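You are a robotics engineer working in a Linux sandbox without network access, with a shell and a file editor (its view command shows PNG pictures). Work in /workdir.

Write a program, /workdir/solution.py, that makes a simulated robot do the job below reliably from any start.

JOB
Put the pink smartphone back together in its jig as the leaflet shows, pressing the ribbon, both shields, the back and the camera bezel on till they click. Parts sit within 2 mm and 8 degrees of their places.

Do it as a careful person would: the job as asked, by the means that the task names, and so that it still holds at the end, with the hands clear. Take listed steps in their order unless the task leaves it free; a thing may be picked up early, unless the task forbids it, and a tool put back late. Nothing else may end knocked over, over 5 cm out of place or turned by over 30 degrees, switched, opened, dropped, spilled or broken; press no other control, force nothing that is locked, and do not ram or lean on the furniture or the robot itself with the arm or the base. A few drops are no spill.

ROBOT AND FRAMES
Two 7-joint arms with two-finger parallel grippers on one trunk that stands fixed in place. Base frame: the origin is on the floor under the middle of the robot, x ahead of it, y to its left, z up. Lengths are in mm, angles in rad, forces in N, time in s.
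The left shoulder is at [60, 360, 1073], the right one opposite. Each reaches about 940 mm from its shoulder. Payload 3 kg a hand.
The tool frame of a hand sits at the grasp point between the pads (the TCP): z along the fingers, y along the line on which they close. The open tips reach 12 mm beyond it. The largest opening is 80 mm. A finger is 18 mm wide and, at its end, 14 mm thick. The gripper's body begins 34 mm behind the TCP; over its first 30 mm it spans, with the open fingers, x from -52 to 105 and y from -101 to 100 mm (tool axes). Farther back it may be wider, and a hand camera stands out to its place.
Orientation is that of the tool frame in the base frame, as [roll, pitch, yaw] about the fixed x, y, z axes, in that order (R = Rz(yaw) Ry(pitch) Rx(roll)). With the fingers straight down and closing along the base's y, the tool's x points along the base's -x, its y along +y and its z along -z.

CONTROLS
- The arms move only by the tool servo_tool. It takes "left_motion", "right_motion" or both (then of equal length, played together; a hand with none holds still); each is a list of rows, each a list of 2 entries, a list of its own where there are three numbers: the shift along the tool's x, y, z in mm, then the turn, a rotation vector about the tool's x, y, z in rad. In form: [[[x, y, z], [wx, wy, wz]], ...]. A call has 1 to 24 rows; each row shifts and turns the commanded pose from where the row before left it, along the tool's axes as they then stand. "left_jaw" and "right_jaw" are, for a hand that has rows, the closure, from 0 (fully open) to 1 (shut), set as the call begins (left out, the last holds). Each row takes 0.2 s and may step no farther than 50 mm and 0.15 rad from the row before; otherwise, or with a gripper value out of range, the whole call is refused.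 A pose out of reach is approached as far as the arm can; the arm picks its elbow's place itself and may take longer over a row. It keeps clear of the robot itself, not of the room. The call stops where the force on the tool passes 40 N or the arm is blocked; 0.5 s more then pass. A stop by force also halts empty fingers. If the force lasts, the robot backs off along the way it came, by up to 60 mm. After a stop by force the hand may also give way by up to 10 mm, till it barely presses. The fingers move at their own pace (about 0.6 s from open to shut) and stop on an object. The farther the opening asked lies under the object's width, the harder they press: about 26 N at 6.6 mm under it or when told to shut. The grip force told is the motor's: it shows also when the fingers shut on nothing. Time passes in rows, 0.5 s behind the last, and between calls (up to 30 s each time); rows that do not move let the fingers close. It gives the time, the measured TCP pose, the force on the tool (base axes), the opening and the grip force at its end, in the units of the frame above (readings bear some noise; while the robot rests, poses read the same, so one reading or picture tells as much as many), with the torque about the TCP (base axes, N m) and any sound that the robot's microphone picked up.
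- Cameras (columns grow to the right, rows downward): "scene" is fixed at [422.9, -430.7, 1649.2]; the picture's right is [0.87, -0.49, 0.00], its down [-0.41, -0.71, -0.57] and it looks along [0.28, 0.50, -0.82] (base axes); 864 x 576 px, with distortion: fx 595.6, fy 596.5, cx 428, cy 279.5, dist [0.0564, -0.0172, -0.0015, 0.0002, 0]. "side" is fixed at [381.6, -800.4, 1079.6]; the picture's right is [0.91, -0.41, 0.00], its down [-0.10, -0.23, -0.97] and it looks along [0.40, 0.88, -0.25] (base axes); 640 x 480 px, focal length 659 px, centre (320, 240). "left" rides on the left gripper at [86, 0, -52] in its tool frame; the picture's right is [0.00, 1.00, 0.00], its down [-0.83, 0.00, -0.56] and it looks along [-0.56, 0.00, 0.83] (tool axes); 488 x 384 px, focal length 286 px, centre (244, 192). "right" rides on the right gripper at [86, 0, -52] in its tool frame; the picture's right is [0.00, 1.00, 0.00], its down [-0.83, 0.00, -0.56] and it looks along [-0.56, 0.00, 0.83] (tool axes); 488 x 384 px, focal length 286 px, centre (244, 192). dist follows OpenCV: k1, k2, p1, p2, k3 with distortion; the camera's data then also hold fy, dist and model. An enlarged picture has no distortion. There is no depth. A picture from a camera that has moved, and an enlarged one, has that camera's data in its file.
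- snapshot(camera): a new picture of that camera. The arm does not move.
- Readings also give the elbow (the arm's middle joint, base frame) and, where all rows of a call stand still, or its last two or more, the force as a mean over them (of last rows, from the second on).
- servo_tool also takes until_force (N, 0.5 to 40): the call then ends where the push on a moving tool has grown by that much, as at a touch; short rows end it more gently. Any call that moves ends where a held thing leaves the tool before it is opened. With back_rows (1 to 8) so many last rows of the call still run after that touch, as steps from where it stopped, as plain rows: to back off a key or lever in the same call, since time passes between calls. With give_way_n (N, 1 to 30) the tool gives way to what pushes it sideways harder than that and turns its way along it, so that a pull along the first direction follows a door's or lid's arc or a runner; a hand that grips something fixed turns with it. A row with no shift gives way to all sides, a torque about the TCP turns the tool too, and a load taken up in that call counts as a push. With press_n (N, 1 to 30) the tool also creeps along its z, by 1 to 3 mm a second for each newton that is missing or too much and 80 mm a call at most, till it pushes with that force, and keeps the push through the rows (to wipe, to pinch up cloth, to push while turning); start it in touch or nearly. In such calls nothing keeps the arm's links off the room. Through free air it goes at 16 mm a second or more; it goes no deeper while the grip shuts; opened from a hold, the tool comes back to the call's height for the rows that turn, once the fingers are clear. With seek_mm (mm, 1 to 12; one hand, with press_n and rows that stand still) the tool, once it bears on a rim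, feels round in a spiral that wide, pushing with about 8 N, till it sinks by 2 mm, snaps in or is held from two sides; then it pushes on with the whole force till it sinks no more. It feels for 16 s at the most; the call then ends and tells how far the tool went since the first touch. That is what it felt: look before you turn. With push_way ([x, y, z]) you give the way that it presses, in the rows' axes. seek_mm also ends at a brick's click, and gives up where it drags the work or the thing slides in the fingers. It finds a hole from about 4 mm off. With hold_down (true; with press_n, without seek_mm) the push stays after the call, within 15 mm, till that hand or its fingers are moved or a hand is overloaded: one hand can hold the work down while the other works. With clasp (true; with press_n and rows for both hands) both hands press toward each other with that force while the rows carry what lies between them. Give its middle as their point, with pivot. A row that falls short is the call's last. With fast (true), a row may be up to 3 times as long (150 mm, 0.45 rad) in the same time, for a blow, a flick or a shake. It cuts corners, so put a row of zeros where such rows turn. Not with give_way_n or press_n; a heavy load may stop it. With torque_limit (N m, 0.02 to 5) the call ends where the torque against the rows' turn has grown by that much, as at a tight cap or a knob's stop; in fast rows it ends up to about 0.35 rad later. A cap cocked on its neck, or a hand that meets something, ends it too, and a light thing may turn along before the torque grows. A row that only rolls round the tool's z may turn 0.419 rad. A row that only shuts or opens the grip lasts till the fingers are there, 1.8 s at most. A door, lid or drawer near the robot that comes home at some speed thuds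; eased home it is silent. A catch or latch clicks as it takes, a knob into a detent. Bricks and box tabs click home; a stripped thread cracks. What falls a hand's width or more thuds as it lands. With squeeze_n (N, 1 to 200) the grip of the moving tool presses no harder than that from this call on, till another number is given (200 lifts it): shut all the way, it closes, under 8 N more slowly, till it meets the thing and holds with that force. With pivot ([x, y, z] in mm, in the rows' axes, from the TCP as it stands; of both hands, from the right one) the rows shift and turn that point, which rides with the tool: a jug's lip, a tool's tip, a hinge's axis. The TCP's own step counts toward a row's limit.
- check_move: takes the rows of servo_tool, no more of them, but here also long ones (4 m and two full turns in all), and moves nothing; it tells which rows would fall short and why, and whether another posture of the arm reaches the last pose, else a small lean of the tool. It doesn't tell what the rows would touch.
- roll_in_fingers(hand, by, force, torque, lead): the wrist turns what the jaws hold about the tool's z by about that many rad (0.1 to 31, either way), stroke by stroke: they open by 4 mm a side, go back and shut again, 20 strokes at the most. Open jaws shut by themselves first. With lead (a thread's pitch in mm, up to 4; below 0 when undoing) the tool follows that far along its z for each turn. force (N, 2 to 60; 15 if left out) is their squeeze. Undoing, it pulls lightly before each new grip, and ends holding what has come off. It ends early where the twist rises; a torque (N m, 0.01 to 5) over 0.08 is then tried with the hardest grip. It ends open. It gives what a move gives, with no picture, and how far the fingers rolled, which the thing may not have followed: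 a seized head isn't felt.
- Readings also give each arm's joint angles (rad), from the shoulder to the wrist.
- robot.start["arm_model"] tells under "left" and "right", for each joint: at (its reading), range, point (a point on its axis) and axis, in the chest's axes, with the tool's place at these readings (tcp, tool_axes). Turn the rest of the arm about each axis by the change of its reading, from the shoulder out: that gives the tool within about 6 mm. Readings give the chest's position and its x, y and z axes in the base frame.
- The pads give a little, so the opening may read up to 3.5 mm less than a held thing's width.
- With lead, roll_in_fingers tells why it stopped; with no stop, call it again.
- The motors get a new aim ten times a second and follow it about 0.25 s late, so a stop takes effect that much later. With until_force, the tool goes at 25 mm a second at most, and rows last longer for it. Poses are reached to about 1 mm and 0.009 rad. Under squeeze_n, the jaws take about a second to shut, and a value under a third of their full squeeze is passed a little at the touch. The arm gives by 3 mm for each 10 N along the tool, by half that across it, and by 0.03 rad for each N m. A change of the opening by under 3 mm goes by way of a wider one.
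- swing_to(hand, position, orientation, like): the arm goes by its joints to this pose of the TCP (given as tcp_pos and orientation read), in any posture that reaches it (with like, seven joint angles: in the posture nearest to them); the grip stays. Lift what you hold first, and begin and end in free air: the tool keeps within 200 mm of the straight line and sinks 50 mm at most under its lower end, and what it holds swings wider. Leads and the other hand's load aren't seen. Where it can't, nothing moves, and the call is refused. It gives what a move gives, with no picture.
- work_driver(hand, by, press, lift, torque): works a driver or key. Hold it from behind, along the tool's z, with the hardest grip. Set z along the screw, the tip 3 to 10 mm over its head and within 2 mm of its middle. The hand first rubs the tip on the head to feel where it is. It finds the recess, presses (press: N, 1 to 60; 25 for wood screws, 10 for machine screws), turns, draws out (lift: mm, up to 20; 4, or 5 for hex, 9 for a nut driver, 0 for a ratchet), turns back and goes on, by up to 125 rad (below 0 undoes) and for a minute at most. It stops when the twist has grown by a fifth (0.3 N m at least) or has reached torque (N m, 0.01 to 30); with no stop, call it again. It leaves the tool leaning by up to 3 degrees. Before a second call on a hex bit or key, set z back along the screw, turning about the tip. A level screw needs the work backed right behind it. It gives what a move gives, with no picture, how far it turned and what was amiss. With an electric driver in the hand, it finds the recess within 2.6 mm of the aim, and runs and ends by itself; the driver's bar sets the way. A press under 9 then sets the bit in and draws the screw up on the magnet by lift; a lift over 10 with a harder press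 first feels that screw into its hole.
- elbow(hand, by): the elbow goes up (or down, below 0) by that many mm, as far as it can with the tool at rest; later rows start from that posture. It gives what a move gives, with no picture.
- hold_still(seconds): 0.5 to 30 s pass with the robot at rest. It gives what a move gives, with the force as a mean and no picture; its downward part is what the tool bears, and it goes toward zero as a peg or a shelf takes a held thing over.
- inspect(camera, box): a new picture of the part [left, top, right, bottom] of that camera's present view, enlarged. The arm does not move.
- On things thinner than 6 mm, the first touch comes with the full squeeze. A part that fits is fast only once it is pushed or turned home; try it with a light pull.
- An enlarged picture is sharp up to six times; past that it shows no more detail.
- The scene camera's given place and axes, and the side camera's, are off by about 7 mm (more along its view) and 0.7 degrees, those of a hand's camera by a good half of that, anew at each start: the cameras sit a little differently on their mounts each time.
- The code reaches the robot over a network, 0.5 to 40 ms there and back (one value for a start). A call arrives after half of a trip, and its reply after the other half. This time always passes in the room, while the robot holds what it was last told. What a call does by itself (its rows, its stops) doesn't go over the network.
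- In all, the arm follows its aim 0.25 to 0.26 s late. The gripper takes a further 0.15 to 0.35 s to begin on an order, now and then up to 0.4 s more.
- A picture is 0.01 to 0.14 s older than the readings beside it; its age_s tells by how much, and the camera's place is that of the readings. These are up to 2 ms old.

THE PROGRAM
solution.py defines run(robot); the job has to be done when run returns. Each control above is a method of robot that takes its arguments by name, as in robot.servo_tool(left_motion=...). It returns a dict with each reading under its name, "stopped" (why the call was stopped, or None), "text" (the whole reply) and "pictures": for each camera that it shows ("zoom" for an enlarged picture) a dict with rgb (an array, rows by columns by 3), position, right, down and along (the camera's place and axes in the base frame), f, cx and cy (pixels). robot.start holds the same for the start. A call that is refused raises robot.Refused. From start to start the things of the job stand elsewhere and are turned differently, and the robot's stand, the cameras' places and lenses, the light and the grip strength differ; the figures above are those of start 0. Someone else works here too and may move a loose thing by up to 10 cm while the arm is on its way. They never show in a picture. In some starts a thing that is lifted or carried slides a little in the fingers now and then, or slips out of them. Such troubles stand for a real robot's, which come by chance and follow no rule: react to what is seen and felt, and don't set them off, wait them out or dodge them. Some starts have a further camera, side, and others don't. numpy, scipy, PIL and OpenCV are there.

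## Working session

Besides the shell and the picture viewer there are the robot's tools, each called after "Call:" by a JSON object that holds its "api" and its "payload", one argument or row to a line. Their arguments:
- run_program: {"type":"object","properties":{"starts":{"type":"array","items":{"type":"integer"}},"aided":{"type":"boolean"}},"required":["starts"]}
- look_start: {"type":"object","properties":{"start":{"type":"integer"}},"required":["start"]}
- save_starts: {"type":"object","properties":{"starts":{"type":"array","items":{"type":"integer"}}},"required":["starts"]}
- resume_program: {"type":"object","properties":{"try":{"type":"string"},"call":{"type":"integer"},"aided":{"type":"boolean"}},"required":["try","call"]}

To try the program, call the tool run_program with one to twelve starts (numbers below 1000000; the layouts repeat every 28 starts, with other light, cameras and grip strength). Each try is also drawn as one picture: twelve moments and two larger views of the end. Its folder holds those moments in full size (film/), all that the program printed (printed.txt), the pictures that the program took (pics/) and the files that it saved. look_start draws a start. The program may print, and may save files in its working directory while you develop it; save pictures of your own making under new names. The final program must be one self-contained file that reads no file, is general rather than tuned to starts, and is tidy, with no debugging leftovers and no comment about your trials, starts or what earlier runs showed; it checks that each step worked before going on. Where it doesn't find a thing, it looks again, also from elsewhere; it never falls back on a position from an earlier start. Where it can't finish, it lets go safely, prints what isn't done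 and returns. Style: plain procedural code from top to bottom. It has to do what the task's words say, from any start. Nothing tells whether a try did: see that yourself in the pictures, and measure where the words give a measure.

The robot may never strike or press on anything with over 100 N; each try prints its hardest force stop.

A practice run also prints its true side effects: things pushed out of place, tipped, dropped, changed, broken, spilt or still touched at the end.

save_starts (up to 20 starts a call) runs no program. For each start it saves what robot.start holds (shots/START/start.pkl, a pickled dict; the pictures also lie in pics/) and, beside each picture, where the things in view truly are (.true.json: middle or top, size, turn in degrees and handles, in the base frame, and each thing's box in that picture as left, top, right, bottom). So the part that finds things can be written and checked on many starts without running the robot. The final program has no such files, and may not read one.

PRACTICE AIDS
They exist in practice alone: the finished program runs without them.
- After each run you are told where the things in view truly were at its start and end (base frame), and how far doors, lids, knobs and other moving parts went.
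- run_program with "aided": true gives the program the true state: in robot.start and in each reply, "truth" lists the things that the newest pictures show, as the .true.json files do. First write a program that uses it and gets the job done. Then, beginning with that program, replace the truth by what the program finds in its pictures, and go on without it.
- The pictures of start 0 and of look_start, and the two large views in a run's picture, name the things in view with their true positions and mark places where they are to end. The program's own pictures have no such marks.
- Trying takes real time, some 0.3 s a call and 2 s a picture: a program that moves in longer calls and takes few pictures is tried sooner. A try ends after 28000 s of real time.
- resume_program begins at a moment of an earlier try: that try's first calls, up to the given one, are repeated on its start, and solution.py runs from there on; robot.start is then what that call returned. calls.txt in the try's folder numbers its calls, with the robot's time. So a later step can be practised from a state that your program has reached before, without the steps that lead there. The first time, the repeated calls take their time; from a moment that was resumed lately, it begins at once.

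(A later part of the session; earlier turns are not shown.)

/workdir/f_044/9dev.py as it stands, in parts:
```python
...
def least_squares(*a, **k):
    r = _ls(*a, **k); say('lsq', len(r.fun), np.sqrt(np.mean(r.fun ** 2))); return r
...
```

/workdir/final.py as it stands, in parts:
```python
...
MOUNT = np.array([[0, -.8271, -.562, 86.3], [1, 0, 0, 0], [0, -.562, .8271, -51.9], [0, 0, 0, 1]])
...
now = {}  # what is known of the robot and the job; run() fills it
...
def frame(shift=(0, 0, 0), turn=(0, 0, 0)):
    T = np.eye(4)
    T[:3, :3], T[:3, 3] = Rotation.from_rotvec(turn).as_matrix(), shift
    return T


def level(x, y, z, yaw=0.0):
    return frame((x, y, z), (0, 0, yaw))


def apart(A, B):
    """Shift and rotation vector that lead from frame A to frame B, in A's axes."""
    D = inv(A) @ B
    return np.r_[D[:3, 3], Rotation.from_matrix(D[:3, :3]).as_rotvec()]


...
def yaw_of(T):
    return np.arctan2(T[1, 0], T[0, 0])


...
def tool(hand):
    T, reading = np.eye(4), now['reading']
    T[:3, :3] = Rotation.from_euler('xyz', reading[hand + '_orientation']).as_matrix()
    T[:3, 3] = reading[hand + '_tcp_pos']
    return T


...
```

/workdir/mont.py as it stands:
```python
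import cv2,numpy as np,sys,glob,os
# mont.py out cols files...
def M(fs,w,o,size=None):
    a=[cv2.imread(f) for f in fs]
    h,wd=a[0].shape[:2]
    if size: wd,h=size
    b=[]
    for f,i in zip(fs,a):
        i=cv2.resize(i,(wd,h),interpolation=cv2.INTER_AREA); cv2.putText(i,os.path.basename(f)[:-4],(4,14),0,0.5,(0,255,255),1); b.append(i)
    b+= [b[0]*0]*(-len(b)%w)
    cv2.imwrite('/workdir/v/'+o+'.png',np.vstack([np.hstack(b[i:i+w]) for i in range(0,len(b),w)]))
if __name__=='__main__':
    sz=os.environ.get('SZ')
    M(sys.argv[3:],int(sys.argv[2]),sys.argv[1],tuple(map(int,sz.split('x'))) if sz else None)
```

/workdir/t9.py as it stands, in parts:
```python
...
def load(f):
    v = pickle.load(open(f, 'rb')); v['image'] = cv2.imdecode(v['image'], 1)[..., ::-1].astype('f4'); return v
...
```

View /workdir/v/a.png

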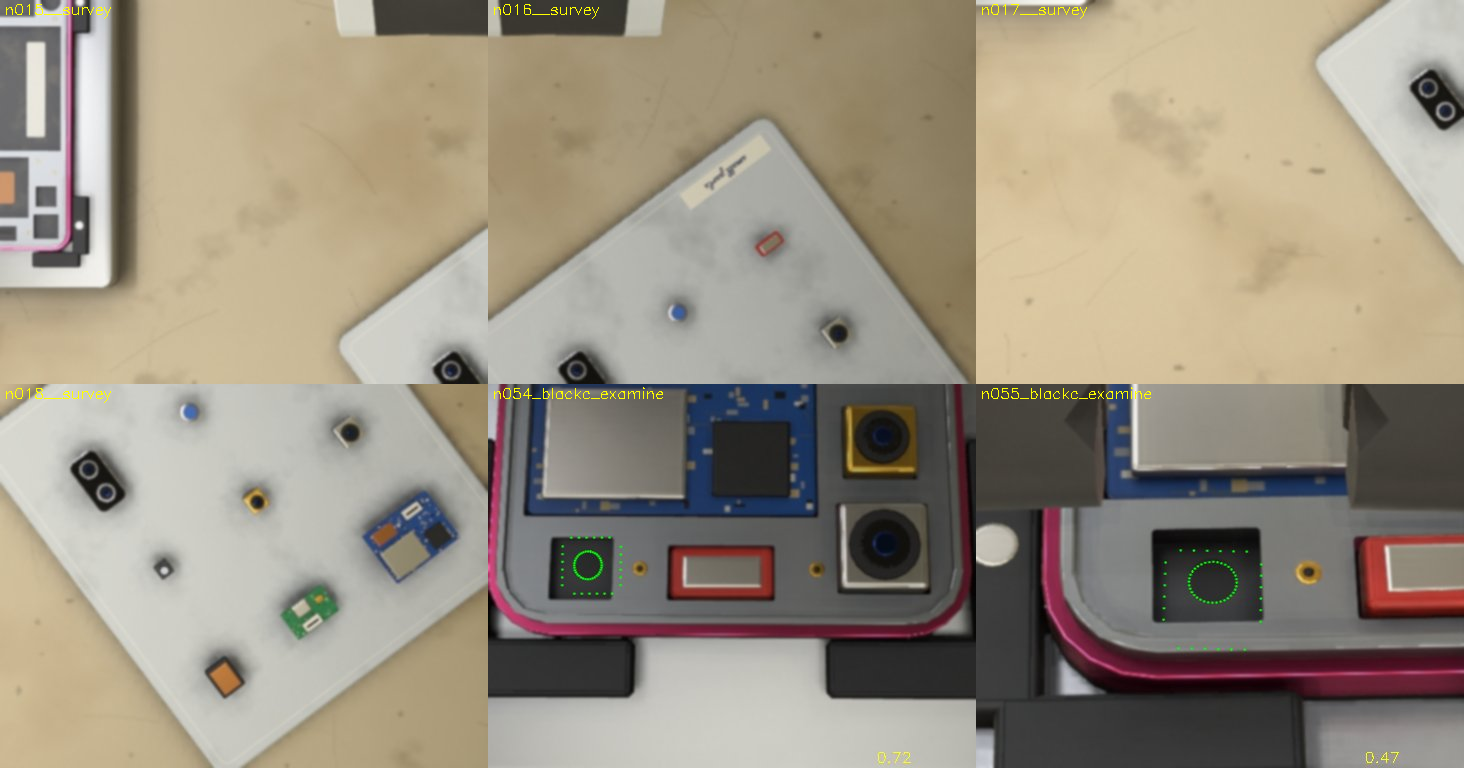

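```bash
cd /workdir && sed -n 20,114p runs/046_start37/log.txt | grep -v sight_phone | cut -c1-230
```

```text
  85 c47  == logic board
  98 c49 ... recognise n019 (<852.8 456.8 752.9 y12.4> 1.00) None
 100 c52 ... measure n020 (<852.7 456.9 752.7 y12.4> 0.98)
 100 c52 .. examine (<853.0 457.0 753.0 y12.4> 40 0.99)
 108 c59 .. settle 6 [0.31 -0.27 0.11 | -0.0 0.3 -0.1] 
 113 c62 . grasp [0.16 0.05 0.21 | -0.1 0.2 -0.1] w 39.60 8.80 0.82
 119 c66 .. sight_held n023  at [0.00 1.66 8.41 | 0.2 -0.2 -0.0] 0.93
 130 c77 .. settle 11 [-0.16 -0.13 0.31 | 0.2 -0.2 -0.0] 
 130 c78 .. sight_held n024  at [-0.28 -0.28 4.61 | 0.2 -0.2 -0.0] 0.93
 139 c86 .. settle 8 [-0.10 0.06 -0.35 | 0.2 -0.3 -0.1] 
 139 c87 .. sight_held n025  at [-0.09 0.14 4.00 | 0.2 -0.2 -0.1] 0.94
 142 c89 . deliver True
 146 c93 ... measure n027 (<676.1 70.4 757.0 y0.1> 0.87)
 146 c93 .. inspect_place [0.10 -0.15 0.05 | -0.1 -0.0 0.0]
 146 c93 . seat True
 146 c93  fit None
 146 c93  == gold camera
 152 c95 ... recognise n028 (<803.7 392.6 754.0 y13.9> 0.95) None
 154 c98 ... measure n029 (<803.4 392.8 752.6 y12.2 t0.7> 0.87)
 154 c98 .. examine (<803.7 392.8 753.0 y12.9> 10 0.90)
 159 c102 .. settle 3 [-0.51 0.43 -0.31 | 0.1 0.1 0.0] 
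 164 c105 . grasp [0.36 0.08 -0.06 | -0.0 0.2 0.0] w 9.60 5.00 0.86
 170 c109 .. sight_held n032  at [0.20 -0.68 6.96 | -0.1 0.0 -0.0] 0.84
 190 c129 .. settle 20 [-0.32 -0.07 -0.56 | -0.1 0.0 -0.0] 
 190 c130 .. sight_held n033  at [-0.39 -0.10 2.25 | -0.1 0.0 -0.1] 0.85
 216 c155 .. settle 25 [0.02 0.33 0.13 | -0.1 0.0 -0.0] 
 216 c156 .. sight_held n034  at [0.00 0.31 3.00 | -0.1 0.0 -0.0] 0.84
 219 c158 . deliver True
 223 c162 ... measure n036 (<680.4 99.4 757.1 y-2.0 t3.7> 0.90)
 223 c162 .. inspect_place [-0.10 -0.01 0.14 | 3.6 0.8 -2.1]
 223 c162 . seat True
 223 c162  fit None
 223 c162  == silver camera
 230 c164 ... recognise n037 (<791.3 449.5 753.7 y104.5> 0.88) None
 235 c167 ... measure n038 (<791.2 449.5 753.3 y105.7 t1.4> 0.80)
 235 c167 .. examine (<791.1 449.1 753.0 y105.8> 12 0.83)
 238 c169 .. settle 1 [0.17 0.52 -0.22 | 0.0 0.3 0.1] 
 244 c172 . grasp [-0.67 0.06 -0.37 | 0.0 0.3 0.0] w 11.40 7.70 0.85
 250 c176 .. sight_held n041  at [-0.62 -0.51 5.04 | 0.1 -0.3 -0.3] 0.85
 265 c190 .. settle 14 [-0.27 0.05 -0.46 | 0.2 0.3 0.1] 
 265 c191 .. sight_held n042  at [-0.29 0.06 2.47 | 0.2 0.2 0.2] 0.83
 271 c197 .. settle 6 [-0.21 0.27 0.15 | 0.2 0.3 0.1] 
 271 c198 .. sight_held n043  at [-0.20 0.33 3.00 | 0.2 0.2 0.2] 0.83
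 288 c215 .. settle 17 [-0.30 0.14 -0.08 | 0.2 0.3 0.2] 
 288 c216 .. sight_held n044  at [-0.27 0.15 2.82 | 0.2 0.3 0.2] 0.81
 292 c218 . deliver True
 296 c222 ... measure n046 (<695.7 99.5 757.1 y-0.1 t2.2> 0.87)
 296 c222 .. inspect_place [0.12 0.09 0.13 | 2.2 0.1 -0.1]
 296 c222 . seat True
 296 c222  fit None
 296 c222  == earpiece
 302 c224 ... recognise n047 (<736.4 437.2 753.1 y12.5> 1.00) None
 302 c225 .... CM left hand would fall short: row 1, 2, 3 (row 1: joint 7 at its end (1 is at the shoulder); short by 12.0 mm and 0.401 rad; another posture of the arm reaches the last pose) (-0.47 0.67 0.27 2.05 -0.60 0.11 -2.84)
 302 c225 ... reachable <737.2 434.1 767.5 y-77.4 t14.3> <699.1 80.7 771.4 y90.0 t14.3>
 302 c226 .... CM left hand would fall short: row 1, 2, 3 (row 1: joint 2, 7 at its end (1 is at the shoulder); short by 13.0 mm and 0.454 rad; another posture of the arm reaches the last pose) (-0.47 0.67 0.27 2.05 -0.60 0.11 -2.
 302 c226 ... reachable <736.5 436.9 768.4 y-77.4 t25.8> <699.1 77.8 772.3 y90.0 t25.8>
 307 c229 ... measure n048 (<736.4 437.3 753.2 y-167.4 t1.7> 0.93)
 307 c229 .. examine (<736.5 437.2 753.0 y-167.2> 7 0.91)
 310 c231 .. settle 1 [-0.20 0.36 0.29 | 0.2 -0.1 0.1] 
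 315 c234 . grasp [0.08 -0.19 0.23 | -0.3 -0.0 0.0] w 6.10 15.60 0.94
 324 c239 .. sight_held n051  at [-0.12 -1.18 7.53 | -0.1 0.2 0.4] 0.97
 341 c255 .. settle 16 [0.21 0.12 -0.36 | -0.1 0.2 -0.1] 
 341 c256 .. sight_held n052  at [0.13 0.15 2.90 | -0.0 0.2 -0.1] 0.94
 344 c258 . deliver True
 348 c259 ... travel out of reach <683.2 79.2 809.8 y-0.0 t5.7> <691.3 78.3 804.3 y-43.8 t9.7> (1.33 1.36 -1.25 1.64 1.55 1.18 2.08)
 350 c261 ... travel out of reach <640.1 79.3 806.6 y-0.0 t21.7> <689.9 76.6 805.6 y-43.9 t10.1> (1.35 1.39 -1.27 1.65 1.58 1.20 2.07)
 350 c262 ... measure n054 (<699.3 77.3 757.6 y2.2 t1.8> 1.00)
 350 c262 .. inspect_place [0.23 -0.18 0.64 | -1.2 -1.3 2.1]
 350 c262 . seat True
 350 c262  fit None
 350 c262  == black camera
```

```bash
cd /workdir && head -c 1500 runs/046_start37/calls.txt; echo; sed -n 195,265p runs/046_start37/calls.txt | cut -c1-200 | awk 'NR%3==0'; python3 - <<'E'
import pickle,glob
f=sorted(glob.glob('shots/*/start.pkl'))[0]
s=pickle.load(open(f,'rb'))
for h in ('left','right'):
    m=s['arm_model'][h]
    print(h,[j['range'] for j in (m['joints'] if isinstance(m,dict) and 'joints' in m else m)] if True else m)
E
```

```text
1 5.4 s swing_to
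2 10.0 s swing_to
3 13.3 s servo_tool
4 13.3 s inspect
5 17.7 s servo_tool
6 17.7 s inspect
7 20.8 s servo_tool
8 20.8 s inspect
9 23.5 s servo_tool
10 23.5 s inspect
11 26.3 s servo_tool
12 26.3 s inspect
13 29.1 s servo_tool
14 29.1 s inspect
15 32.2 s servo_tool
16 32.2 s inspect
17 34.7 s servo_tool
18 34.7 s inspect
19 36.7 s servo_tool
20 39.2 s servo_tool
21 40.6 s servo_tool
22 45.1 s servo_tool
23 47.2 s servo_tool
24 49.0 s servo_tool
25 50.7 s servo_tool
26 50.7 s inspect
27 52.5 s servo_tool
28 56.1 s swing_to
29 60.0 s servo_tool
30 60.1 s inspect
31 63.2 s servo_tool
32 63.2 s inspect
33 66.0 s servo_tool
34 66.0 s inspect
35 68.9 s servo_tool
36 69.0 s inspect
37 71.7 s servo_tool
38 71.8 s inspect
39 75.1 s servo_tool
40 75.1 s inspect
41 77.4 s servo_tool
42 80.0 s swing_to
43 84.7 s servo_tool
44 84.7 s inspect
45 84.8 s inspect
46 84.8 s inspect
47 84.9 s inspect
48 97.5 s servo_tool
49 97.6 s inspect
50 98.2 s check_move
51 99.9 s servo_tool
52 99.9 s inspect
53 101.9 s servo_tool
54 103.0 s servo_tool
55 103.9 s servo_tool
56 104.8 s servo_tool
57 105.8 s servo_tool
58 106.7 s servo_tool
59 107.6 s servo_tool
60 110.9 s servo_tool
61 111.0 s inspect
62 112.7 s servo_tool
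63 116.2 s servo_tool
64 116.2 s inspect
65 118.6 s servo_tool
66 118.7 s inspect
67 120.0 s servo_tool
68 121.2 s servo_tool
69 122.1 s servo_tool
70 123.2 s servo_tool
71 124.2 s servo_tool
72 125.3 s servo_tool
73 126.2 s servo_tool
74 127.3 s servo_tool
75 128.2 s ser
197 271.1 s servo_tool
200 273.2 s servo_tool
203 276.2 s servo_tool
206 279.4 s servo_tool
209 282.4 s servo_tool
212 285.5 s servo_tool
215 288.5 s servo_tool
218 292.0 s servo_tool
221 295.9 s servo_tool
224 301.6 s inspect
227 301.8 s check_move
230 308.8 s servo_tool
233 313.6 s inspect
236 321.9 s servo_tool
239 323.9 s inspect
242 327.3 s servo_tool
245 330.5 s servo_tool
248 333.5 s servo_tool
251 336.6 s servo_tool
254 339.6 s servo_tool
257 342.3 s servo_tool
260 348.2 s inspect
263 354.4 s servo_toolTraceback (most recent call last):
  File "<stdin>", line 6, in <module>
TypeError: string indices must be integers, not 'str'
```

```bash
cd /workdir && python3 - <<'E'
import pickle,glob
f=sorted(glob.glob('shots/*/start.pkl'))[0]
s=pickle.load(open(f,'rb'))
for h in ('left','right'):
    m=s['arm_model'][h]
    print(h, m['range'] if 'range' in m else m)
E
for r in 24 50; do echo; echo RUN $r; grep -v "sight_phone\|settle\|sight_held" runs/046_start$r/log.txt | awk '/== (socket|coin|black)/{p=1} /== (loud|batt)/{p=0} p' | cut -c1-190; done
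```

```text
left [[-2.86234, 2.86234], [-1.72788, 1.72788], [-2.86234, 2.86234], [0.10472, 3.03687], [-2.86234, 2.86234], [-0.57596, 3.12414], [-3.64774, 2.07694]]
right [[-2.86234, 2.86234], [-1.72788, 1.72788], [-2.86234, 2.86234], [0.10472, 3.03687], [-2.86234, 2.86234], [-0.57596, 3.12414], [-3.64774, 2.07694]]

RUN 24
 343 c262  == black camera
 349 c264 ... recognise n064 (<736.0 234.6 754.3 y78.3> 0.97) None
 351 c267 ... measure n065 (<736.1 234.6 754.8 y-11.4 t1.4> 0.92)
 351 c267 .. examine (<736.0 234.6 754.6 y-11.1> 8 0.90)
 359 c272 . grasp [0.44 -0.29 -0.37 | 0.0 -0.1 0.0] w 7.10 26.20 0.85
 402 c313 . deliver True
 406 c317 ... measure n072 (<699.2 -40.4 758.7 y0.1 t0.9> 0.99)
 406 c317 .. inspect_place [-0.10 -0.23 0.12 | 0.5 -0.8 -0.0]
 406 c317 . seat True
 406 c317  fit None
 406 c317  == socket board
 411 c319 ... recognise n073 (<806.1 266.8 754.7 y-11.8> 0.98) None
 414 c322 ... measure n074 (<806.1 266.8 754.7 y-11.8 t0.5> 0.95)
 414 c322 .. examine (<806.0 266.9 754.6 y-11.7> 26 0.91)
 427 c332 . grasp [0.32 -0.27 -0.33 | 0.0 -0.2 0.0] w 23.00 0.00 0.92
 427 c332 . deliver False
 431 c335 ... recognise n076 (<792.8 272.3 748.1 y-16.6> 0.95) None
 434 c338 ... measure n077 (<792.7 272.1 747.9 y-16.7 t0.5> 0.87)
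 434 c338 .. examine (<792.7 272.1 747.9 y-16.6> 26 0.88)
 442 c343 . grasp [-0.15 -0.26 -0.16 | 0.0 -0.2 0.0] w 25.50 8.60 0.81
 484 c384 . deliver True
 488 c388 ... measure n085 (<583.0 -18.5 758.9 y0.1 t3.0> 0.97)
 488 c388 .. inspect_place [-0.41 -0.35 0.26 | -1.3 2.7 -0.0]
 488 c388 . seat True
 488 c388  fit None
 533 c424  == coin motor
 539 c426 ... recognise n094 (<693.2 302.8 753.9 y-8.6> 0.86) None
 541 c429 ... measure n095 (<693.1 302.5 754.4 y-11.6 t0.8> 0.72)
 541 c429 .. examine (<693.3 302.5 754.6 y-11.6> 10 0.97)
 554 c437 . grasp False w 20.40 0.10 0.97
 555 c439 ... recognise n096 (<693.0 291.5 747.2 y4.3> 0.86) None
 555 c440 .... CM left hand would fall short: row 1, 2, 3 (row 1: joint 7 at its end (1 is at the shoulder); short by 14.0 mm and 0.524 rad; another posture of the arm reaches the last pose)
 555 c440 ... reachable <692.3 288.3 761.6 y-101.7 t14.2> <586.9 2.9 773.1 y0.1 t14.3>
 555 c441 .... CM left hand would fall short: row 1, 2, 3 (row 1: joint 2, 7 at its end (1 is at the shoulder); short by 16.0 mm and 0.576 rad; another posture of the arm reaches the last po
 555 c441 ... reachable <692.9 291.1 762.5 y-101.8 t25.7> <584.0 2.9 773.9 y0.1 t25.8>
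 559 c444 ... measure n097 (<693.2 291.5 747.5 y76.6> 0.87)
 559 c444 .. examine (<693.2 291.5 747.5 y76.6> 10 0.86)
 569 c449 . grasp False w 19.90 0.10 0.86
 573 c451 ... recognise n098 (<695.4 293.8 743.5 y-8.6> 0.90) None
 576 c454 ... measure n099 (<695.4 294.0 744.9 y-13.4 t7.2> 0.69)
 576 c454 .. examine None
 579 c459 .. survey 693.21 291.50
 579 c459 .. sightings coin motor <694.8 294.3 754.6 y0.0>
 582 c461 ... recognise n104 (<695.2 293.7 743.4 y-8.6> 0.90) None
 585 c464 ... measure n105 (<695.6 293.7 747.5 y-15.3 t1.0> 0.83)
 585 c464 .. examine (<695.7 293.7 747.5 y-15.3> 10 0.83)
 587 c465 .. !  stopped in row 7 (left hand): the force on the tool changed by as much as was asked; the c <697.6 292.3 766.9 y-15.1 t14.0> w 18.10 F (-0.40 -0.20 -0.30) 
 589 c466 . grasp False w 18.10 0.10 0.83
 591 c468 ... recognise n106 (<695.3 293.5 743.2 y8.6> 0.92) None
 591 c469 .... CM left hand would fall short: row 1, 2, 3 (row 1: joint 2, 7 at its end (1 is at the shoulder); short by 16.0 mm and 0.593 rad; another posture of the arm reaches the last po
 591 c469 ... reachable <694.5 290.4 757.6 y-105.3 t14.3> <586.9 2.9 773.1 y0.1 t14.3>
 591 c470 .... CM left hand would fall short: row 1, 2, 3 (row 1: joint 2, 7 at its end (1 is at the shoulder); short by 17.0 mm and 0.663 rad; another posture of the arm reaches the last po
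 591 c470 ... reachable <695.3 293.1 758.5 y-105.2 t25.8> <584.0 2.9 773.9 y0.1 t25.8>
 595 c473 ... measure n107 (<696.0 292.1 745.1 y74.6 t2.3> 0.66)
 595 c473 .. examine (<696.0 292.2 745.1 y74.6> 10 0.75)
 599 c475 .. !  stopped in row 4 (left hand): the force on the tool changed by as much as was asked; the c <697.6 293.8 760.0 y74.6 t14.2> w 17.90 F (-0.70 0.70 0.70) 
 604 c478 . grasp [0.96 -0.27 -0.63 | -0.0 0.1 -0.0] w 9.40 5.70 0.55
 619 c494 . deliver True
 623 c498 ... measure n116 (<584.1 2.8 758.5 y7.8 t4.7> 0.74)
 623 c498 .. inspect_place [0.69 -0.01 -0.07 | 0.4 4.7 0.0]
 623 c498 . seat True
 623 c498  fit None
 633 c502  survey 750 -230
 633 c502  sightings battery <806.8 -239.4 752.8 y5.2> <813.9 -407.4 752.8 y-177.4> <734.2 -414.7 752.8 y5.2>
 633 c502  sightings ribbon <799.4 -316.2 752.8 y4.4> <802.0 -371.9 752.8 y4.4> <840.2 -394.8 752.8 y96.6>
 633 c502  sightings lower shield <677.4 -316.4 752.8 y5.3> <812.8 -312.3 752.8 y95.3> <783.3 -318.6 752.8 y-84.7>
 633 c502  sightings upper shield <712.2 -248.2 752.8 y6.2> <824.6 -410.8 752.8 y93.1> <726.9 -422.2 752.8 y99.3>
 633 c502  sightings back <775.2 -402.3 752.8 y6.7>

RUN 50
 263 c176  == black camera
 269 c178 ... recognise n054 (<725.0 273.3 752.3 y52.3> 1.00) None
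 272 c181 ... measure n055 (<725.1 273.2 753.0 y-37.6 t1.3> 0.91)
 272 c181 .. examine (<725.0 273.4 752.8 y-37.7> 8 0.87)
 281 c187 . grasp [0.51 0.09 0.04 | 0.0 -0.1 0.0] w 3.50 0.20 0.96
 281 c187 . deliver False
 285 c190 ... recognise n057 (<726.3 273.8 752.2 y54.3> 0.95) None
 288 c193 ... measure n058 (<726.4 273.8 753.1 y-35.4 t1.2> 0.90)
 288 c193 .. examine (<726.2 273.9 752.8 y-36.0> 8 0.87)
 297 c199 . grasp [-0.23 0.08 0.44 | -0.0 -0.2 -0.0] w 7.40 11.80 0.89
 308 c209 . deliver True
 312 c213 ... measure n064 (<699.0 58.9 756.8 y10.8 t0.6> 0.96)
 312 c213 .. inspect_place [0.33 -0.35 0.05 | -0.2 -0.5 11.4]
 312 c213 . seat True
 312 c213  fit None
 312 c213  == socket board
 316 c215 ... recognise n065 (<802.3 271.8 753.3 y-37.8> 0.98) None
 320 c218 ... measure n066 (<802.3 271.8 753.2 y-37.8> 0.96)
 320 c218 .. examine (<802.0 271.9 752.8 y-37.7> 26 0.93)
 332 c224 . grasp [0.19 0.07 -0.21 | 0.0 0.2 0.0] w 25.50 8.00 0.85
 372 c263 . deliver True
 375 c267 ... measure n074 (<582.7 82.7 757.5 y-0.8 t5.5> 0.89)
 375 c267 .. inspect_place [-0.25 0.22 0.62 | 0.9 5.5 -0.2]
 375 c267 . seat True
 375 c267  fit None
 410 c295  == coin motor
 416 c297 ... recognise n084 (<716.1 353.7 752.0 y-0.0> 0.90) None
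 419 c300 ... measure n085 (<716.1 353.7 752.5 y-38.0 t1.0> 0.91)
 419 c300 .. examine (<716.3 353.6 752.8 y-38.0> 10 0.94)
 427 c305 . grasp [-0.36 0.18 -0.21 | 0.0 0.4 -0.0] w 9.20 4.50 0.98
 445 c321 . deliver True
 449 c325 ... measure n091 (<583.3 103.5 756.7 y-0.5 t0.7> 0.94)
 449 c325 .. inspect_place [0.05 0.15 -0.06 | -0.6 0.4 0.0]
 449 c325 . seat True
 449 c325  fit None
 456 c329  survey 750 -230
 456 c329  sightings battery <853.6 -139.1 753.0 y-15.7> <794.8 -296.7 753.0 y161.7> <722.4 -259.0 753.0 y-15.7>
 456 c329  sightings ribbon <816.3 -206.8 753.0 y162.4> <821.9 -297.6 753.0 y70.2> <879.9 -147.4 753.0 y74.6>
 456 c329  sightings lower shield <703.7 -160.1 753.0 y-15.9> <799.5 -204.0 753.0 y-111.2> <830.4 -211.0 753.0 y68.8>
 456 c329  sightings upper shield <762.7 -110.6 753.0 y-18.6> <803.1 -303.1 753.0 y74.5> <716.6 -251.0 753.0 y-18.6>
 456 c329  sightings back <758.8 -276.5 753.0 y-16.8>
```

```bash
cd /workdir && for d in runs/044* runs/046*; do echo ${d#runs/} $(grep -h " calibrate\| lsq" $d/log.txt | sed 's/.*calibrate//; s/.*lsq/lsq/' | tr '\n' ' '); done | cut -c1-250
```

```text
044_start10 lsq 42 0.83 right [2.09 -2.44 -1.96 | 0.0 0.0 0.0] <764.9 -20.4 759.3 y-0.1> lsq 42 0.73 left [-1.70 2.51 -5.89 | 0.0 -0.3 -0.3] <640.5 -19.5 759.0 y-0.1>
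044_start11 lsq 42 0.70 left [-0.18 0.60 -4.69 | 0.3 0.0 0.1] <765.0 29.9 758.9 y-0.0> lsq 42 0.82 right [-1.74 4.23 -7.52 | -0.1 0.4 0.0] <642.0 30.8 758.7 y0.1>
044_start13 lsq 42 1.03 right [0.55 2.75 -3.27 | 0.2 -0.4 0.5] <765.1 -19.8 758.9 y-0.0> lsq 42 0.87 left [0.09 -3.29 5.90 | -0.4 -0.0 -0.4] <640.9 -21.5 759.0 y0.2>
044_start15 lsq 42 1.21 right [3.09 -1.67 -9.52 | -0.1 -0.3 0.4] <765.0 -20.5 759.0 y-0.0> lsq 42 0.99 left [-0.70 1.11 -1.92 | 0.1 -0.1 -0.1] <641.6 -20.0 758.7 y-0.0>
044_start16 lsq 42 0.99 left [1.29 5.20 6.13 | -0.5 -0.2 -0.3] <764.7 29.7 758.7 y0.1> lsq 42 0.51 right [0.72 -0.92 -0.01 | 0.3 -0.2 -0.0] <640.9 29.4 758.9 y0.1>
044_start17 lsq 42 0.59 left [-0.70 -1.74 4.04 | 0.4 0.3 0.3] <815.1 29.7 759.0 y0.1> lsq 42 0.87 right [4.47 -0.80 -1.83 | 0.3 0.1 0.2] <690.2 29.6 758.7 y-0.1>
044_start19 lsq 42 0.61 left [-2.39 1.14 6.07 | -0.2 0.4 -0.1] <765.0 80.1 759.2 y0.0> lsq 42 0.65 right [-4.07 -0.90 3.30 | -0.2 0.2 0.3] <641.3 81.6 759.2 y-0.3>
044_start2 lsq 42 0.81 left [-3.32 -0.69 3.00 | -0.1 0.0 -0.3] <765.0 80.1 758.9 y-0.1> lsq 42 0.74 right [-0.75 -2.02 1.91 | -0.5 -0.1 -0.0] <638.6 80.7 759.0 y0.1>
044_start21 lsq 42 0.76 left [2.92 0.26 -3.88 | 0.3 -0.1 0.1] <765.2 30.0 758.8 y0.0> lsq 42 0.72 right [1.69 -0.14 3.29 | 0.3 -0.1 0.1] <641.7 31.0 758.9 y-0.2>
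044_start23 lsq 42 0.78 left [0.28 -1.28 -3.55 | -0.1 -0.4 -0.0] <765.1 79.6 758.7 y-0.1> lsq 42 0.80 right [-2.77 -0.63 0.55 | -0.4 -0.2 0.4] <641.2 79.4 758.9 y-0.2>
044_start3 lsq 42 0.79 left [-3.88 0.36 4.01 | -0.5 0.1 -0.2] <764.9 29.7 758.9 y0.0> lsq 42 0.79 right [1.13 2.01 6.52 | -0.1 0.2 0.3] <638.8 30.7 759.0 y-0.1>
044_start4 lsq 42 0.72 left [1.49 2.87 -2.24 | 0.2 -0.0 0.0] <765.0 79.6 758.7 y-0.1> lsq 42 0.68 right [-2.78 -4.74 -3.57 | -0.3 -0.0 -0.1] <640.4 80.1 758.8 y-0.3>
046_start11 lsq 42 0.76 left [-0.10 0.53 -4.59 | 0.3 0.0 0.2] <765.0 29.8 758.8 y-0.1> lsq 42 0.87 right [-1.97 4.59 -7.61 | -0.1 0.4 -0.0] <639.6 31.2 758.8 y0.0>
046_start17 lsq 42 0.59 left [-0.85 -1.85 3.76 | 0.4 0.3 0.3] <815.1 29.7 759.1 y0.1> lsq 42 0.56 right [4.36 -0.71 -2.22 | 0.3 0.2 0.1] <691.0 29.2 759.1 y0.3>
046_start24 lsq 42 0.85 right [0.81 1.66 1.53 | -0.4 -0.3 0.3] <764.9 -20.1 758.8 y0.0> lsq 42 0.89 left [-0.03 2.88 -11.62 | -0.3 0.3 -0.0] <639.0 -20.3 760.6 y0.1>
046_start34 lsq 42 1.37 right [4.43 -1.05 9.61 | 0.1 0.1 -0.2] <815.0 -20.5 759.0 y-0.0> lsq 42 0.75 left [-1.71 1.55 0.29 | -0.2 -0.2 0.1] <689.4 -22.4 758.8 y-0.4>
046_start35 lsq 42 0.70 left [1.61 1.25 -2.65 | 0.5 -0.2 -0.3] <765.2 79.6 759.2 y-0.1> lsq 42 0.78 right [-1.98 0.24 0.76 | -0.3 0.1 0.5] <641.2 81.3 758.9 y-0.1>
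046_start37 lsq 42 0.56 left [1.27 3.01 -3.04 | -0.1 0.2 -0.1] <765.0 79.9 759.0 y-0.1> lsq 42 0.55 right [1.42 2.20 -2.18 | -0.1 0.1 0.3] <638.3 78.2 759.1 y0.1>
046_start40 lsq 42 1.03 left [0.64 1.09 -3.30 | 0.0 0.3 -0.2] <765.0 79.6 758.8 y0.0> lsq 42 0.87 right [1.80 -2.28 2.58 | -0.1 0.4 -0.0] <639.4 79.6 758.9 y-0.2>
046_start46 lsq 42 0.85 right [-0.83 2.03 -1.62 | -0.3 0.4 0.1] <814.9 -20.3 758.9 y-0.1> lsq 42 0.84 left [-2.16 -3.46 2.71 | 0.3 -0.0 0.1] <691.3 -20.9 759.3 y-0.1>
046_start48 lsq 42 1.07 left [1.81 2.23 0.91 | -0.2 -0.1 -0.5] <765.0 130.1 759.0 y0.2> lsq 42 0.64 right [-5.25 0.36 -3.88 | 0.4 0.3 -0.5] <638.7 129.9 759.1 y-0.0>
046_start50 lsq 42 0.75 left [-4.43 3.39 0.14 | -0.0 0.4 0.4] <765.1 79.6 758.8 y-0.1> lsq 42 0.74 right [2.99 -1.55 -4.11 | 0.2 -0.4 -0.0] <638.8 80.3 759.0 y-0.4>
046_start53 lsq 42 0.73 right [1.57 -1.82 2.76 | -0.3 0.1 0.3] <814.9 -20.0 758.9 y-0.3> lsq 42 0.76 left [-3.76 2.48 -4.27 | -0.1 -0.2 -0.1] <690.0 -20.2 758.7 y-0.3>
046_start54 lsq 42 0.65 right [-1.63 -1.49 -0.63 | -0.0 -0.0 -0.1] <765.1 -70.2 758.7 y0.1> lsq 42 0.78 left [1.58 3.48 -2.40 | -0.4 -0.2 -0.4] <639.5 -69.4 758.7 y-0.1>
```

```bash
cd /workdir && SZ=366x288 python3 mont.py a 4 runs/046_start24/n00[2-7]*.jpg runs/046_start24/n01[0-5]*.jpg; ls runs/046_start24/n0[01]*.jpg
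```

```text
runs/046_start24/n000__spot_ph.jpg
runs/046_start24/n001__calibra.jpg
runs/046_start24/n002__calibra.jpg
runs/046_start24/n003__calibra.jpg
runs/046_start24/n004__calibra.jpg
runs/046_start24/n005__calibra.jpg
runs/046_start24/n006__calibra.jpg
runs/046_start24/n007__pull_ji.jpg
runs/046_start24/n008__find_ph.jpg
runs/046_start24/n009__calibra.jpg
runs/046_start24/n010__calibra.jpg
runs/046_start24/n011__calibra.jpg
runs/046_start24/n012__calibra.jpg
runs/046_start24/n013__calibra.jpg
runs/046_start24/n014__calibra.jpg
runs/046_start24/n015__survey.jpg
runs/046_start24/n016__survey.jpg
runs/046_start24/n017__survey.jpg
runs/046_start24/n018__survey.jpg
runs/046_start24/n019_logicb_examine.jpg
```

View /workdir/v/a.png

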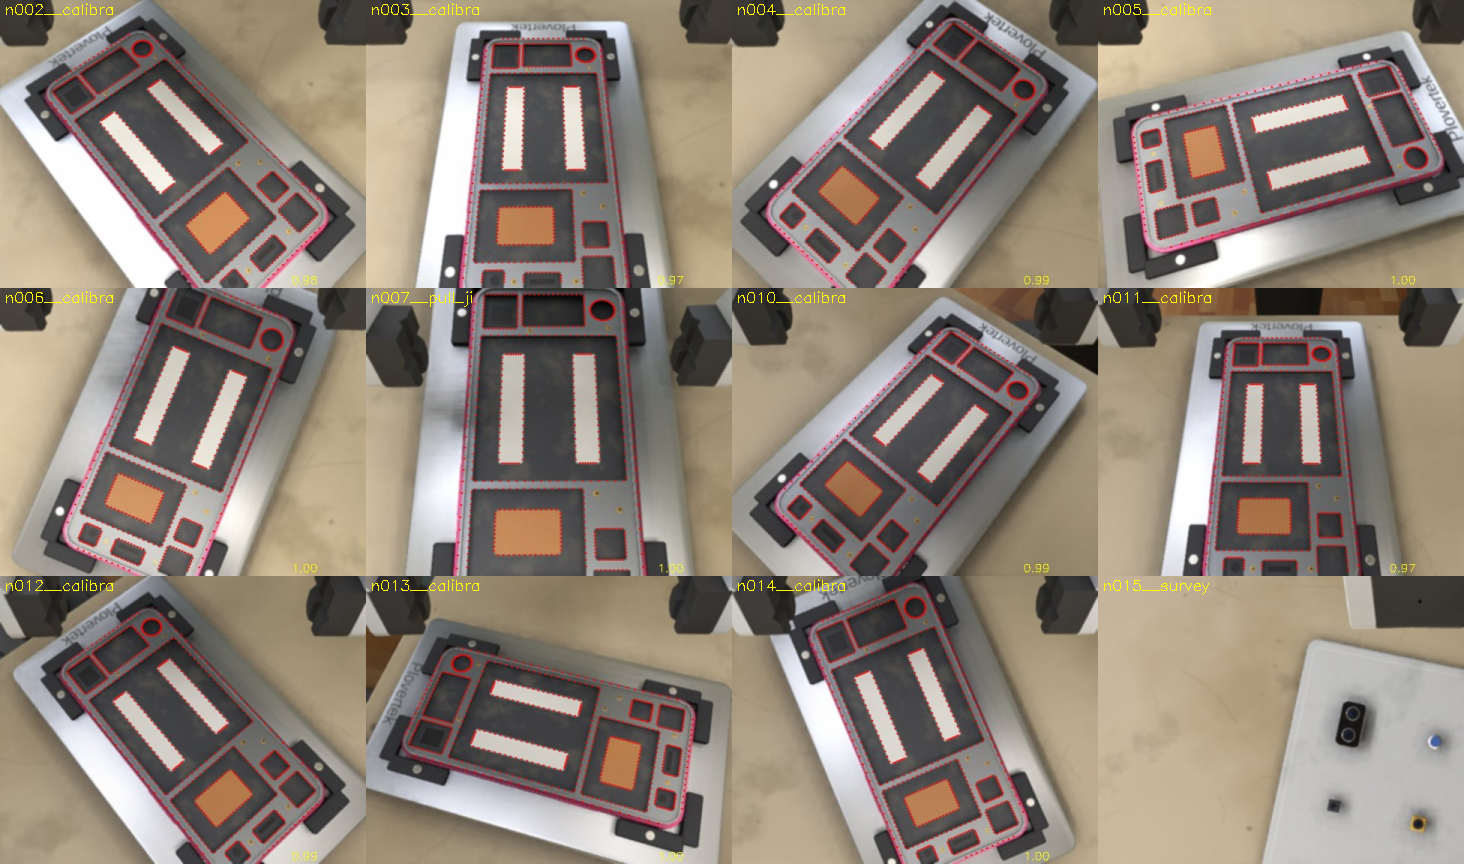

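```bash
cd /workdir && cat > t10.py <<'E'
import sys,glob,pickle,numpy as np
from final import *
np.set_printoptions(precision=2,suppress=True,linewidth=200)
def load(f):
    v=pickle.load(open(f,'rb')); return v
for run in sys.argv[1:]:
    fs=sorted(glob.glob(f'runs/{run}/n*calibra.pkl'))
    for grp in (fs[:6],fs[6:12]):
        vs=[load(f) for f in grp]
        tools=[v['tool'] for v in vs]; seen=[inv(v['fits']['chassis'][1])@v['fits']['chassis'][2] for v in vs]
        for free in (0,1):
            def mis(x):
                cam=MOUNT@frame(x[:3],x[3:6]); ch=level(*x[6:10])@frame(turn=(x[10]*free,x[11]*free,0))
                return np.concatenate([apart(ch,A@cam@B)/[.13,.13,.1,.0012,.0012,.0008] for A,B in zip(tools,seen)]+[x[:6]/[5,5,5,.008,.008,.008],x[10:]])
            b=least_squares(mis,np.r_[np.zeros(6),vs[0]['state']['phone'][:3,3],0,0,0],x_scale='jac',loss='soft_l1',f_scale=2)
            J=b.jac; sd=np.sqrt(np.diag(inv(J.T@J)))
            print(run,vs[0]['state']['hand'],free,'rms %.2f'%np.sqrt(np.mean(b.fun**2)),b.x[:3],np.degrees(b.x[3:6]),b.x[6:9],np.degrees(b.x[9:]),'sd z %.2f'%sd[8])
            if free==0 and run.endswith('24'): print(b.fun[:36].reshape(6,6)); print([ (round(np.degrees(yaw_of(A)),1), round(np.degrees(np.arccos(-A[2,2])),1)) for A in tools])
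E
python3 t10.py 046_start24 046_start34; sed -n 1,20p runs/046_start24/log.txt | cut -c1-200
```

```text
046_start24 right 0 rms 0.83 [0.81 1.66 1.53] [-0.42 -0.3   0.26] [764.94 -20.1  758.83] [0.01 0.   0.  ] sd z 0.24
[[-0.16 -1.19  0.77  0.09  1.19  0.23]
 [ 0.33  1.21 -0.19 -1.37  0.45  0.96]
 [-0.1  -0.28 -0.12  1.12  0.38  0.26]
 [ 0.48  1.41 -0.66  1.42 -0.03 -0.61]
 [ 0.22 -0.76 -1.    2.46 -0.46 -0.01]
 [-0.82 -0.18  1.34 -1.03  1.22 -0.83]]
[(np.float64(0.2), np.float64(42.6)), (np.float64(-40.0), np.float64(11.4)), (np.float64(-0.1), np.float64(6.0)), (np.float64(40.3), np.float64(17.3)), (np.float64(74.4), np.float64(11.4)), (np.float64(22.8), np.float64(31.6))]
046_start24 right 1 rms 0.72 [0.99 1.43 1.52] [-0.5  -0.37  0.27] [764.94 -20.1  758.84] [-0.01  0.06  0.11] sd z 0.24
046_start24 left 0 rms 0.87 [ -0.03   2.88 -11.62] [-0.33  0.34 -0.03] [639.05 -20.33 760.58] [0.08 0.   0.  ] sd z 0.26
[[-0.91  0.54  0.48  1.28 -0.13  0.07]
 [-0.44  0.04 -0.17  2.46  0.43 -0.49]
 [ 0.11 -1.14 -1.32 -0.25  0.94  0.17]
 [ 1.26  0.95 -0.09 -0.77 -0.79 -0.03]
 [-0.66  0.75  0.99  0.31  0.41  1.02]
 [ 0.77 -1.36  0.   -1.33  1.2  -0.67]]
[(np.float64(0.3), np.float64(43.0)), (np.float64(39.9), np.float64(11.2)), (np.float64(0.1), np.float64(5.7)), (np.float64(-40.2), np.float64(17.3)), (np.float64(-74.4), np.float64(11.6)), (np.float64(-23.3), np.float64(31.7))]
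046_start24 left 1 rms 0.82 [  0.01   2.64 -11.63] [-0.41  0.33 -0.01] [639.05 -20.33 760.58] [0.05 0.05 0.09] sd z 0.26
046_start34 right 0 rms 1.34 [ 4.43 -1.05  9.61] [ 0.11  0.12 -0.17] [815.05 -20.53 758.99] [-0.03  0.    0.  ] sd z 0.25
046_start34 right 1 rms 1.17 [ 4.48 -1.59  9.61] [-0.09  0.1  -0.17] [815.05 -20.53 759.02] [-0.04  0.    0.22] sd z 0.25
046_start34 left 0 rms 0.73 [-1.71  1.55  0.29] [-0.24 -0.18  0.13] [689.4  -22.38 758.8 ] [-0.4  0.   0. ] sd z 0.24
046_start34 left 1 rms 0.65 [-1.6   1.32  0.29] [-0.32 -0.22  0.18] [689.4  -22.38 758.79] [-0.45  0.07  0.08] sd z 0.24
  14 c4  spot_phone left <767.8 -17.9 759.0 y0.0> 0.00
  36 c17 . lsq 42 0.85
  36 c17  calibrate right [0.81 1.66 1.53 | -0.4 -0.3 0.3] <764.9 -20.1 758.8 y0.0>
  39 c19 . sight_phone n007 [0.10 0.15 -0.02 | -0.0 -0.0 0.0] 1.00
  55 c27 .. sight_phone n008 [-0.04 -0.09 -1.04 | -0.0 0.0 -0.1] 1.00
  55 c27 . find_phone right <638.8 -20.3 758.8 y-0.1> 126.15
  55 c27  pull_jig right <638.8 -20.3 758.8 y-0.1> 126.15
  77 c41 . lsq 42 0.89
  77 c41  calibrate left [-0.03 2.88 -11.62 | -0.3 0.3 -0.0] <639.0 -20.3 760.6 y0.1>
  82 c46  survey 750 290
  82 c46  sightings logic board <819.4 329.5 754.6 y-13.3>
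  82 c46  sightings gold camera <747.6 291.3 754.6 y77.1> <759.7 348.5 754.6 y77.1> <735.5 235.5 754.6 y77.1>
  82 c46  sightings silver camera <735.5 235.4 754.6 y0.0> <759.6 348.6 754.6 y77.1> <747.4 291.6 754.6 y25.7>
  82 c46  sightings earpiece <704.9 359.3 754.6 y168.0>
  82 c46  sightings black camera <735.5 234.9 754.6 y75.0> <759.9 348.5 754.6 y15.0> <692.2 304.1 754.6 y75.0>
  82 c46  sightings socket board <806.3 266.5 754.6 y-8.4>
  82 c46  sightings loudspeaker <794.9 214.1 754.6 y169.4> <806.6 321.3 754.6 y84.7> <704.8 359.4 754.6 y74.1>
  82 c46  sightings coin motor <692.2 303.3 754.6 y0.0>
  82 c46  sightings bezel <680.9 246.3 754.6 y172.2>
  82 c46  == logic board
```

```bash
cd /workdir && cat > t11.py <<'E'
import glob,pickle,numpy as np
from final import *
np.set_printoptions(precision=2,suppress=True,linewidth=200)
for f in sorted(glob.glob('shots/*/start.pkl'),key=lambda f:int(f.split('/')[1])):
    s=pickle.load(open(f,'rb')); now['reading']=s; out=[]
    for h in ('left','right'):
        p=s['pictures'][h]; A=np.eye(4); A[:3,:3]=np.array([p[k] for k in ('right','down','along')]).T; A[:3,3]=p['position']
        d=apart(MOUNT,inv(tool(h))@A); out+= [d[:3],np.degrees(d[3:]),round(p['f'],1),p['cx'],p['cy']]
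    print(f.split('/')[1],*out)
E
python3 t11.py | head -30; ls runs/046_start24/pics | head -30 | tr '\n' ' '; cat runs/046_start24/pics/$(ls runs/046_start24/pics | grep json | sed -n 14p)
```

```text
0 [ 0.58 -0.3  -0.45] [-0.09 -0.05 -0.04] 286.0 244.0 192.0 [ 0.4  -0.14  0.03] [-0.13 -0.08  0.06] 286.0 244.0 192.0
1 [-0.83  0.   -0.36] [-0.03 -0.03 -0.02] 286.0 244.0 192.0 [-0.3  -0.06  0.08] [-0.03 -0.05 -0.02] 286.0 244.0 192.0
2 [-0.63 -0.16 -0.47] [ 0.01 -0.11 -0.1 ] 286.0 244.0 192.0 [-0.6   0.06 -0.08] [ 0.01 -0.13 -0.07] 286.0 244.0 192.0
3 [-0.17 -0.11 -0.2 ] [ 0.01 -0.14  0.01] 286.0 244.0 192.0 [-0.04 -0.25 -0.17] [ 0.   -0.16 -0.02] 286.0 244.0 192.0
4 [ 0.12 -0.64 -0.31] [0.04 0.12 0.03] 286.0 244.0 192.0 [ 0.23 -0.05 -0.28] [0.04 0.15 0.01] 286.0 244.0 192.0
5 [0.47 0.47 0.2 ] [-0.   -0.06  0.01] 286.0 244.0 192.0 [ 0.29 -0.11  0.17] [-0.   -0.02 -0.03] 286.0 244.0 192.0
6 [-0.71 -0.19 -0.25] [-0.01 -0.02 -0.03] 286.0 244.0 192.0 [-0.36 -0.09  0.3 ] [-0.04  0.02  0.01] 286.0 244.0 192.0
7 [-0.08  0.66  0.09] [-0.03 -0.14  0.04] 286.0 244.0 192.0 [-0.18  0.06 -0.08] [-0.03 -0.15  0.07] 286.0 244.0 192.0
8 [-0.22 -0.55 -0.25] [-0.11  0.02 -0.05] 286.0 244.0 192.0 [ 0.02 -0.14  0.03] [-0.1   0.03  0.06] 286.0 244.0 192.0
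9 [-0.51  0.3   0.09] [-0.07 -0.06 -0.07] 286.0 244.0 192.0 [-0.17  0.14 -0.03] [-0.06 -0.04  0.03] 286.0 244.0 192.0
10 [0.43 0.3  0.09] [-0.05 -0.07  0.06] 286.0 244.0 192.0 [-0.17  0.17 -0.25] [-0.02 -0.03  0.  ] 286.0 244.0 192.0
11 [ 0.2  -0.11 -0.56] [0.05 0.07 0.04] 286.0 244.0 192.0 [ 0.37 -0.11 -0.56] [ 0.06 -0.01  0.01] 286.0 244.0 192.0
12 [-0.83  0.   -0.36] [-0.09 -0.01  0.1 ] 286.0 244.0 192.0 [-0.3  -0.    0.36] [-0.07  0.02  0.11] 286.0 244.0 192.0
13 [ 0.23 -0.33 -0.23] [ 0.    0.02 -0.09] 286.0 244.0 192.0 [ 0.18 -0.3  -0.45] [ 0.01 -0.07 -0.08] 286.0 244.0 192.0
14 [-0.48  0.05  0.28] [0.06 0.05 0.04] 286.0 244.0 192.0 [-0.33  0.08  0.06] [ 0.05 -0.01  0.01] 286.0 244.0 192.0
15 [-0.66  0.47 -0.16] [-0.03  0.04  0.03] 286.0 244.0 192.0 [-0.42 -0.06  0.08] [-0.01 -0.1   0.1 ] 286.0 244.0 192.0
16 [ 0.19 -1.08 -0.37] [ 0.02  0.05 -0.1 ] 286.0 244.0 192.0 [ 0.09 -0.19 -0.25] [ 0.02  0.04 -0.03] 286.0 244.0 192.0
17 [0.48 0.69 0.23] [ 0.01 -0.07 -0.01] 286.0 244.0 192.0 [0.03 0.19 0.25] [ 0.02  0.05 -0.06] 286.0 244.0 192.0
18 [-0.17  0.18  0.35] [-0.08  0.07  0.07] 286.0 244.0 192.0 [-0.22 -0.11  0.17] [-0.01  0.02  0.09] 286.0 244.0 192.0
19 [-0.08 -0.61 -0.53] [-0.03  0.02 -0.11] 286.0 244.0 192.0 [ 0.18 -0.33 -0.22] [-0.02 -0.06 -0.09] 286.0 244.0 192.0
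20 [0.23 0.69 0.23] [0.04 0.02 0.05] 286.0 244.0 192.0 [-0.01  0.31 -0.27] [ 0.07 -0.04  0.03] 286.0 244.0 192.0
21 [-0.39 -0.5  -0.34] [-0.05  0.05  0.02] 286.0 244.0 192.0 [-0.32  0.   -0.  ] [-0.04  0.03 -0.07] 286.0 244.0 192.0
22 [-0.27  0.5   0.34] [0.04 0.02 0.04] 286.0 244.0 192.0 [-0.03 -0.03  0.22] [ 0.06 -0.06  0.05] 286.0 244.0 192.0
23 [ 0.04 -0.36 -0.36] [ 0.    0.   -0.05] 286.0 244.0 192.0 [-0.07 -0.61 -0.17] [0.01 0.01 0.01] 286.0 244.0 192.0
24 [-0.31  0.15  4.58] [-0.02  0.07  0.05] 286.0 244.0 192.0 [-0.06  0.14 -0.03] [-0.01  0.14  0.09] 286.0 244.0 192.0
25 [ 0.42 -0.22 -0.03] [ 0.04 -0.06  0.09] 286.0 244.0 192.0 [ 0.28 -0.3  -0.09] [ 0.04 -0.08 -0.  ] 286.0 244.0 192.0
26 [-0.02 -0.8  -0.42] [ 0.    0.06 -0.01] 286.0 244.0 192.0 [-0.08 -0.25 -0.17] [0.02 0.02 0.1 ] 286.0 244.0 192.0
27 [-0.23 -0.27 -0.31] [-0.01 -0.05 -0.08] 286.0 244.0 192.0 [-0.23 -0.3  -0.09] [-0.    0.   -0.11] 286.0 244.0 192.0
000_left.json 000_left.png 000_right.json 000_right.png 000_scene.json 000_scene.png 000_side.json 000_side.png 006_zoom.json 006_zoom.png 010_zoom.json 010_zoom.png 013_zoom.json 013_zoom.png 015_zoom.json 015_zoom.png 018_zoom.json 018_zoom.png 020_zoom.json 020_zoom.png 023_zoom.json 023_zoom.png 025_zoom.json 025_zoom.png 036_zoom.json 036_zoom.png 041_zoom.json 041_zoom.png 043_zoom.json 043_zoom.png {"position": [615.1, -18.1, 911.0], "right": [0.0046, -1.0, -0.0021], "down": [-0.9884, -0.0043, -0.1522], "along": [0.1522, 0.0028, -0.9884], "f": 450.1, "cx": 236.1, "cy": 195.1, "age_s": 0.053}
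```

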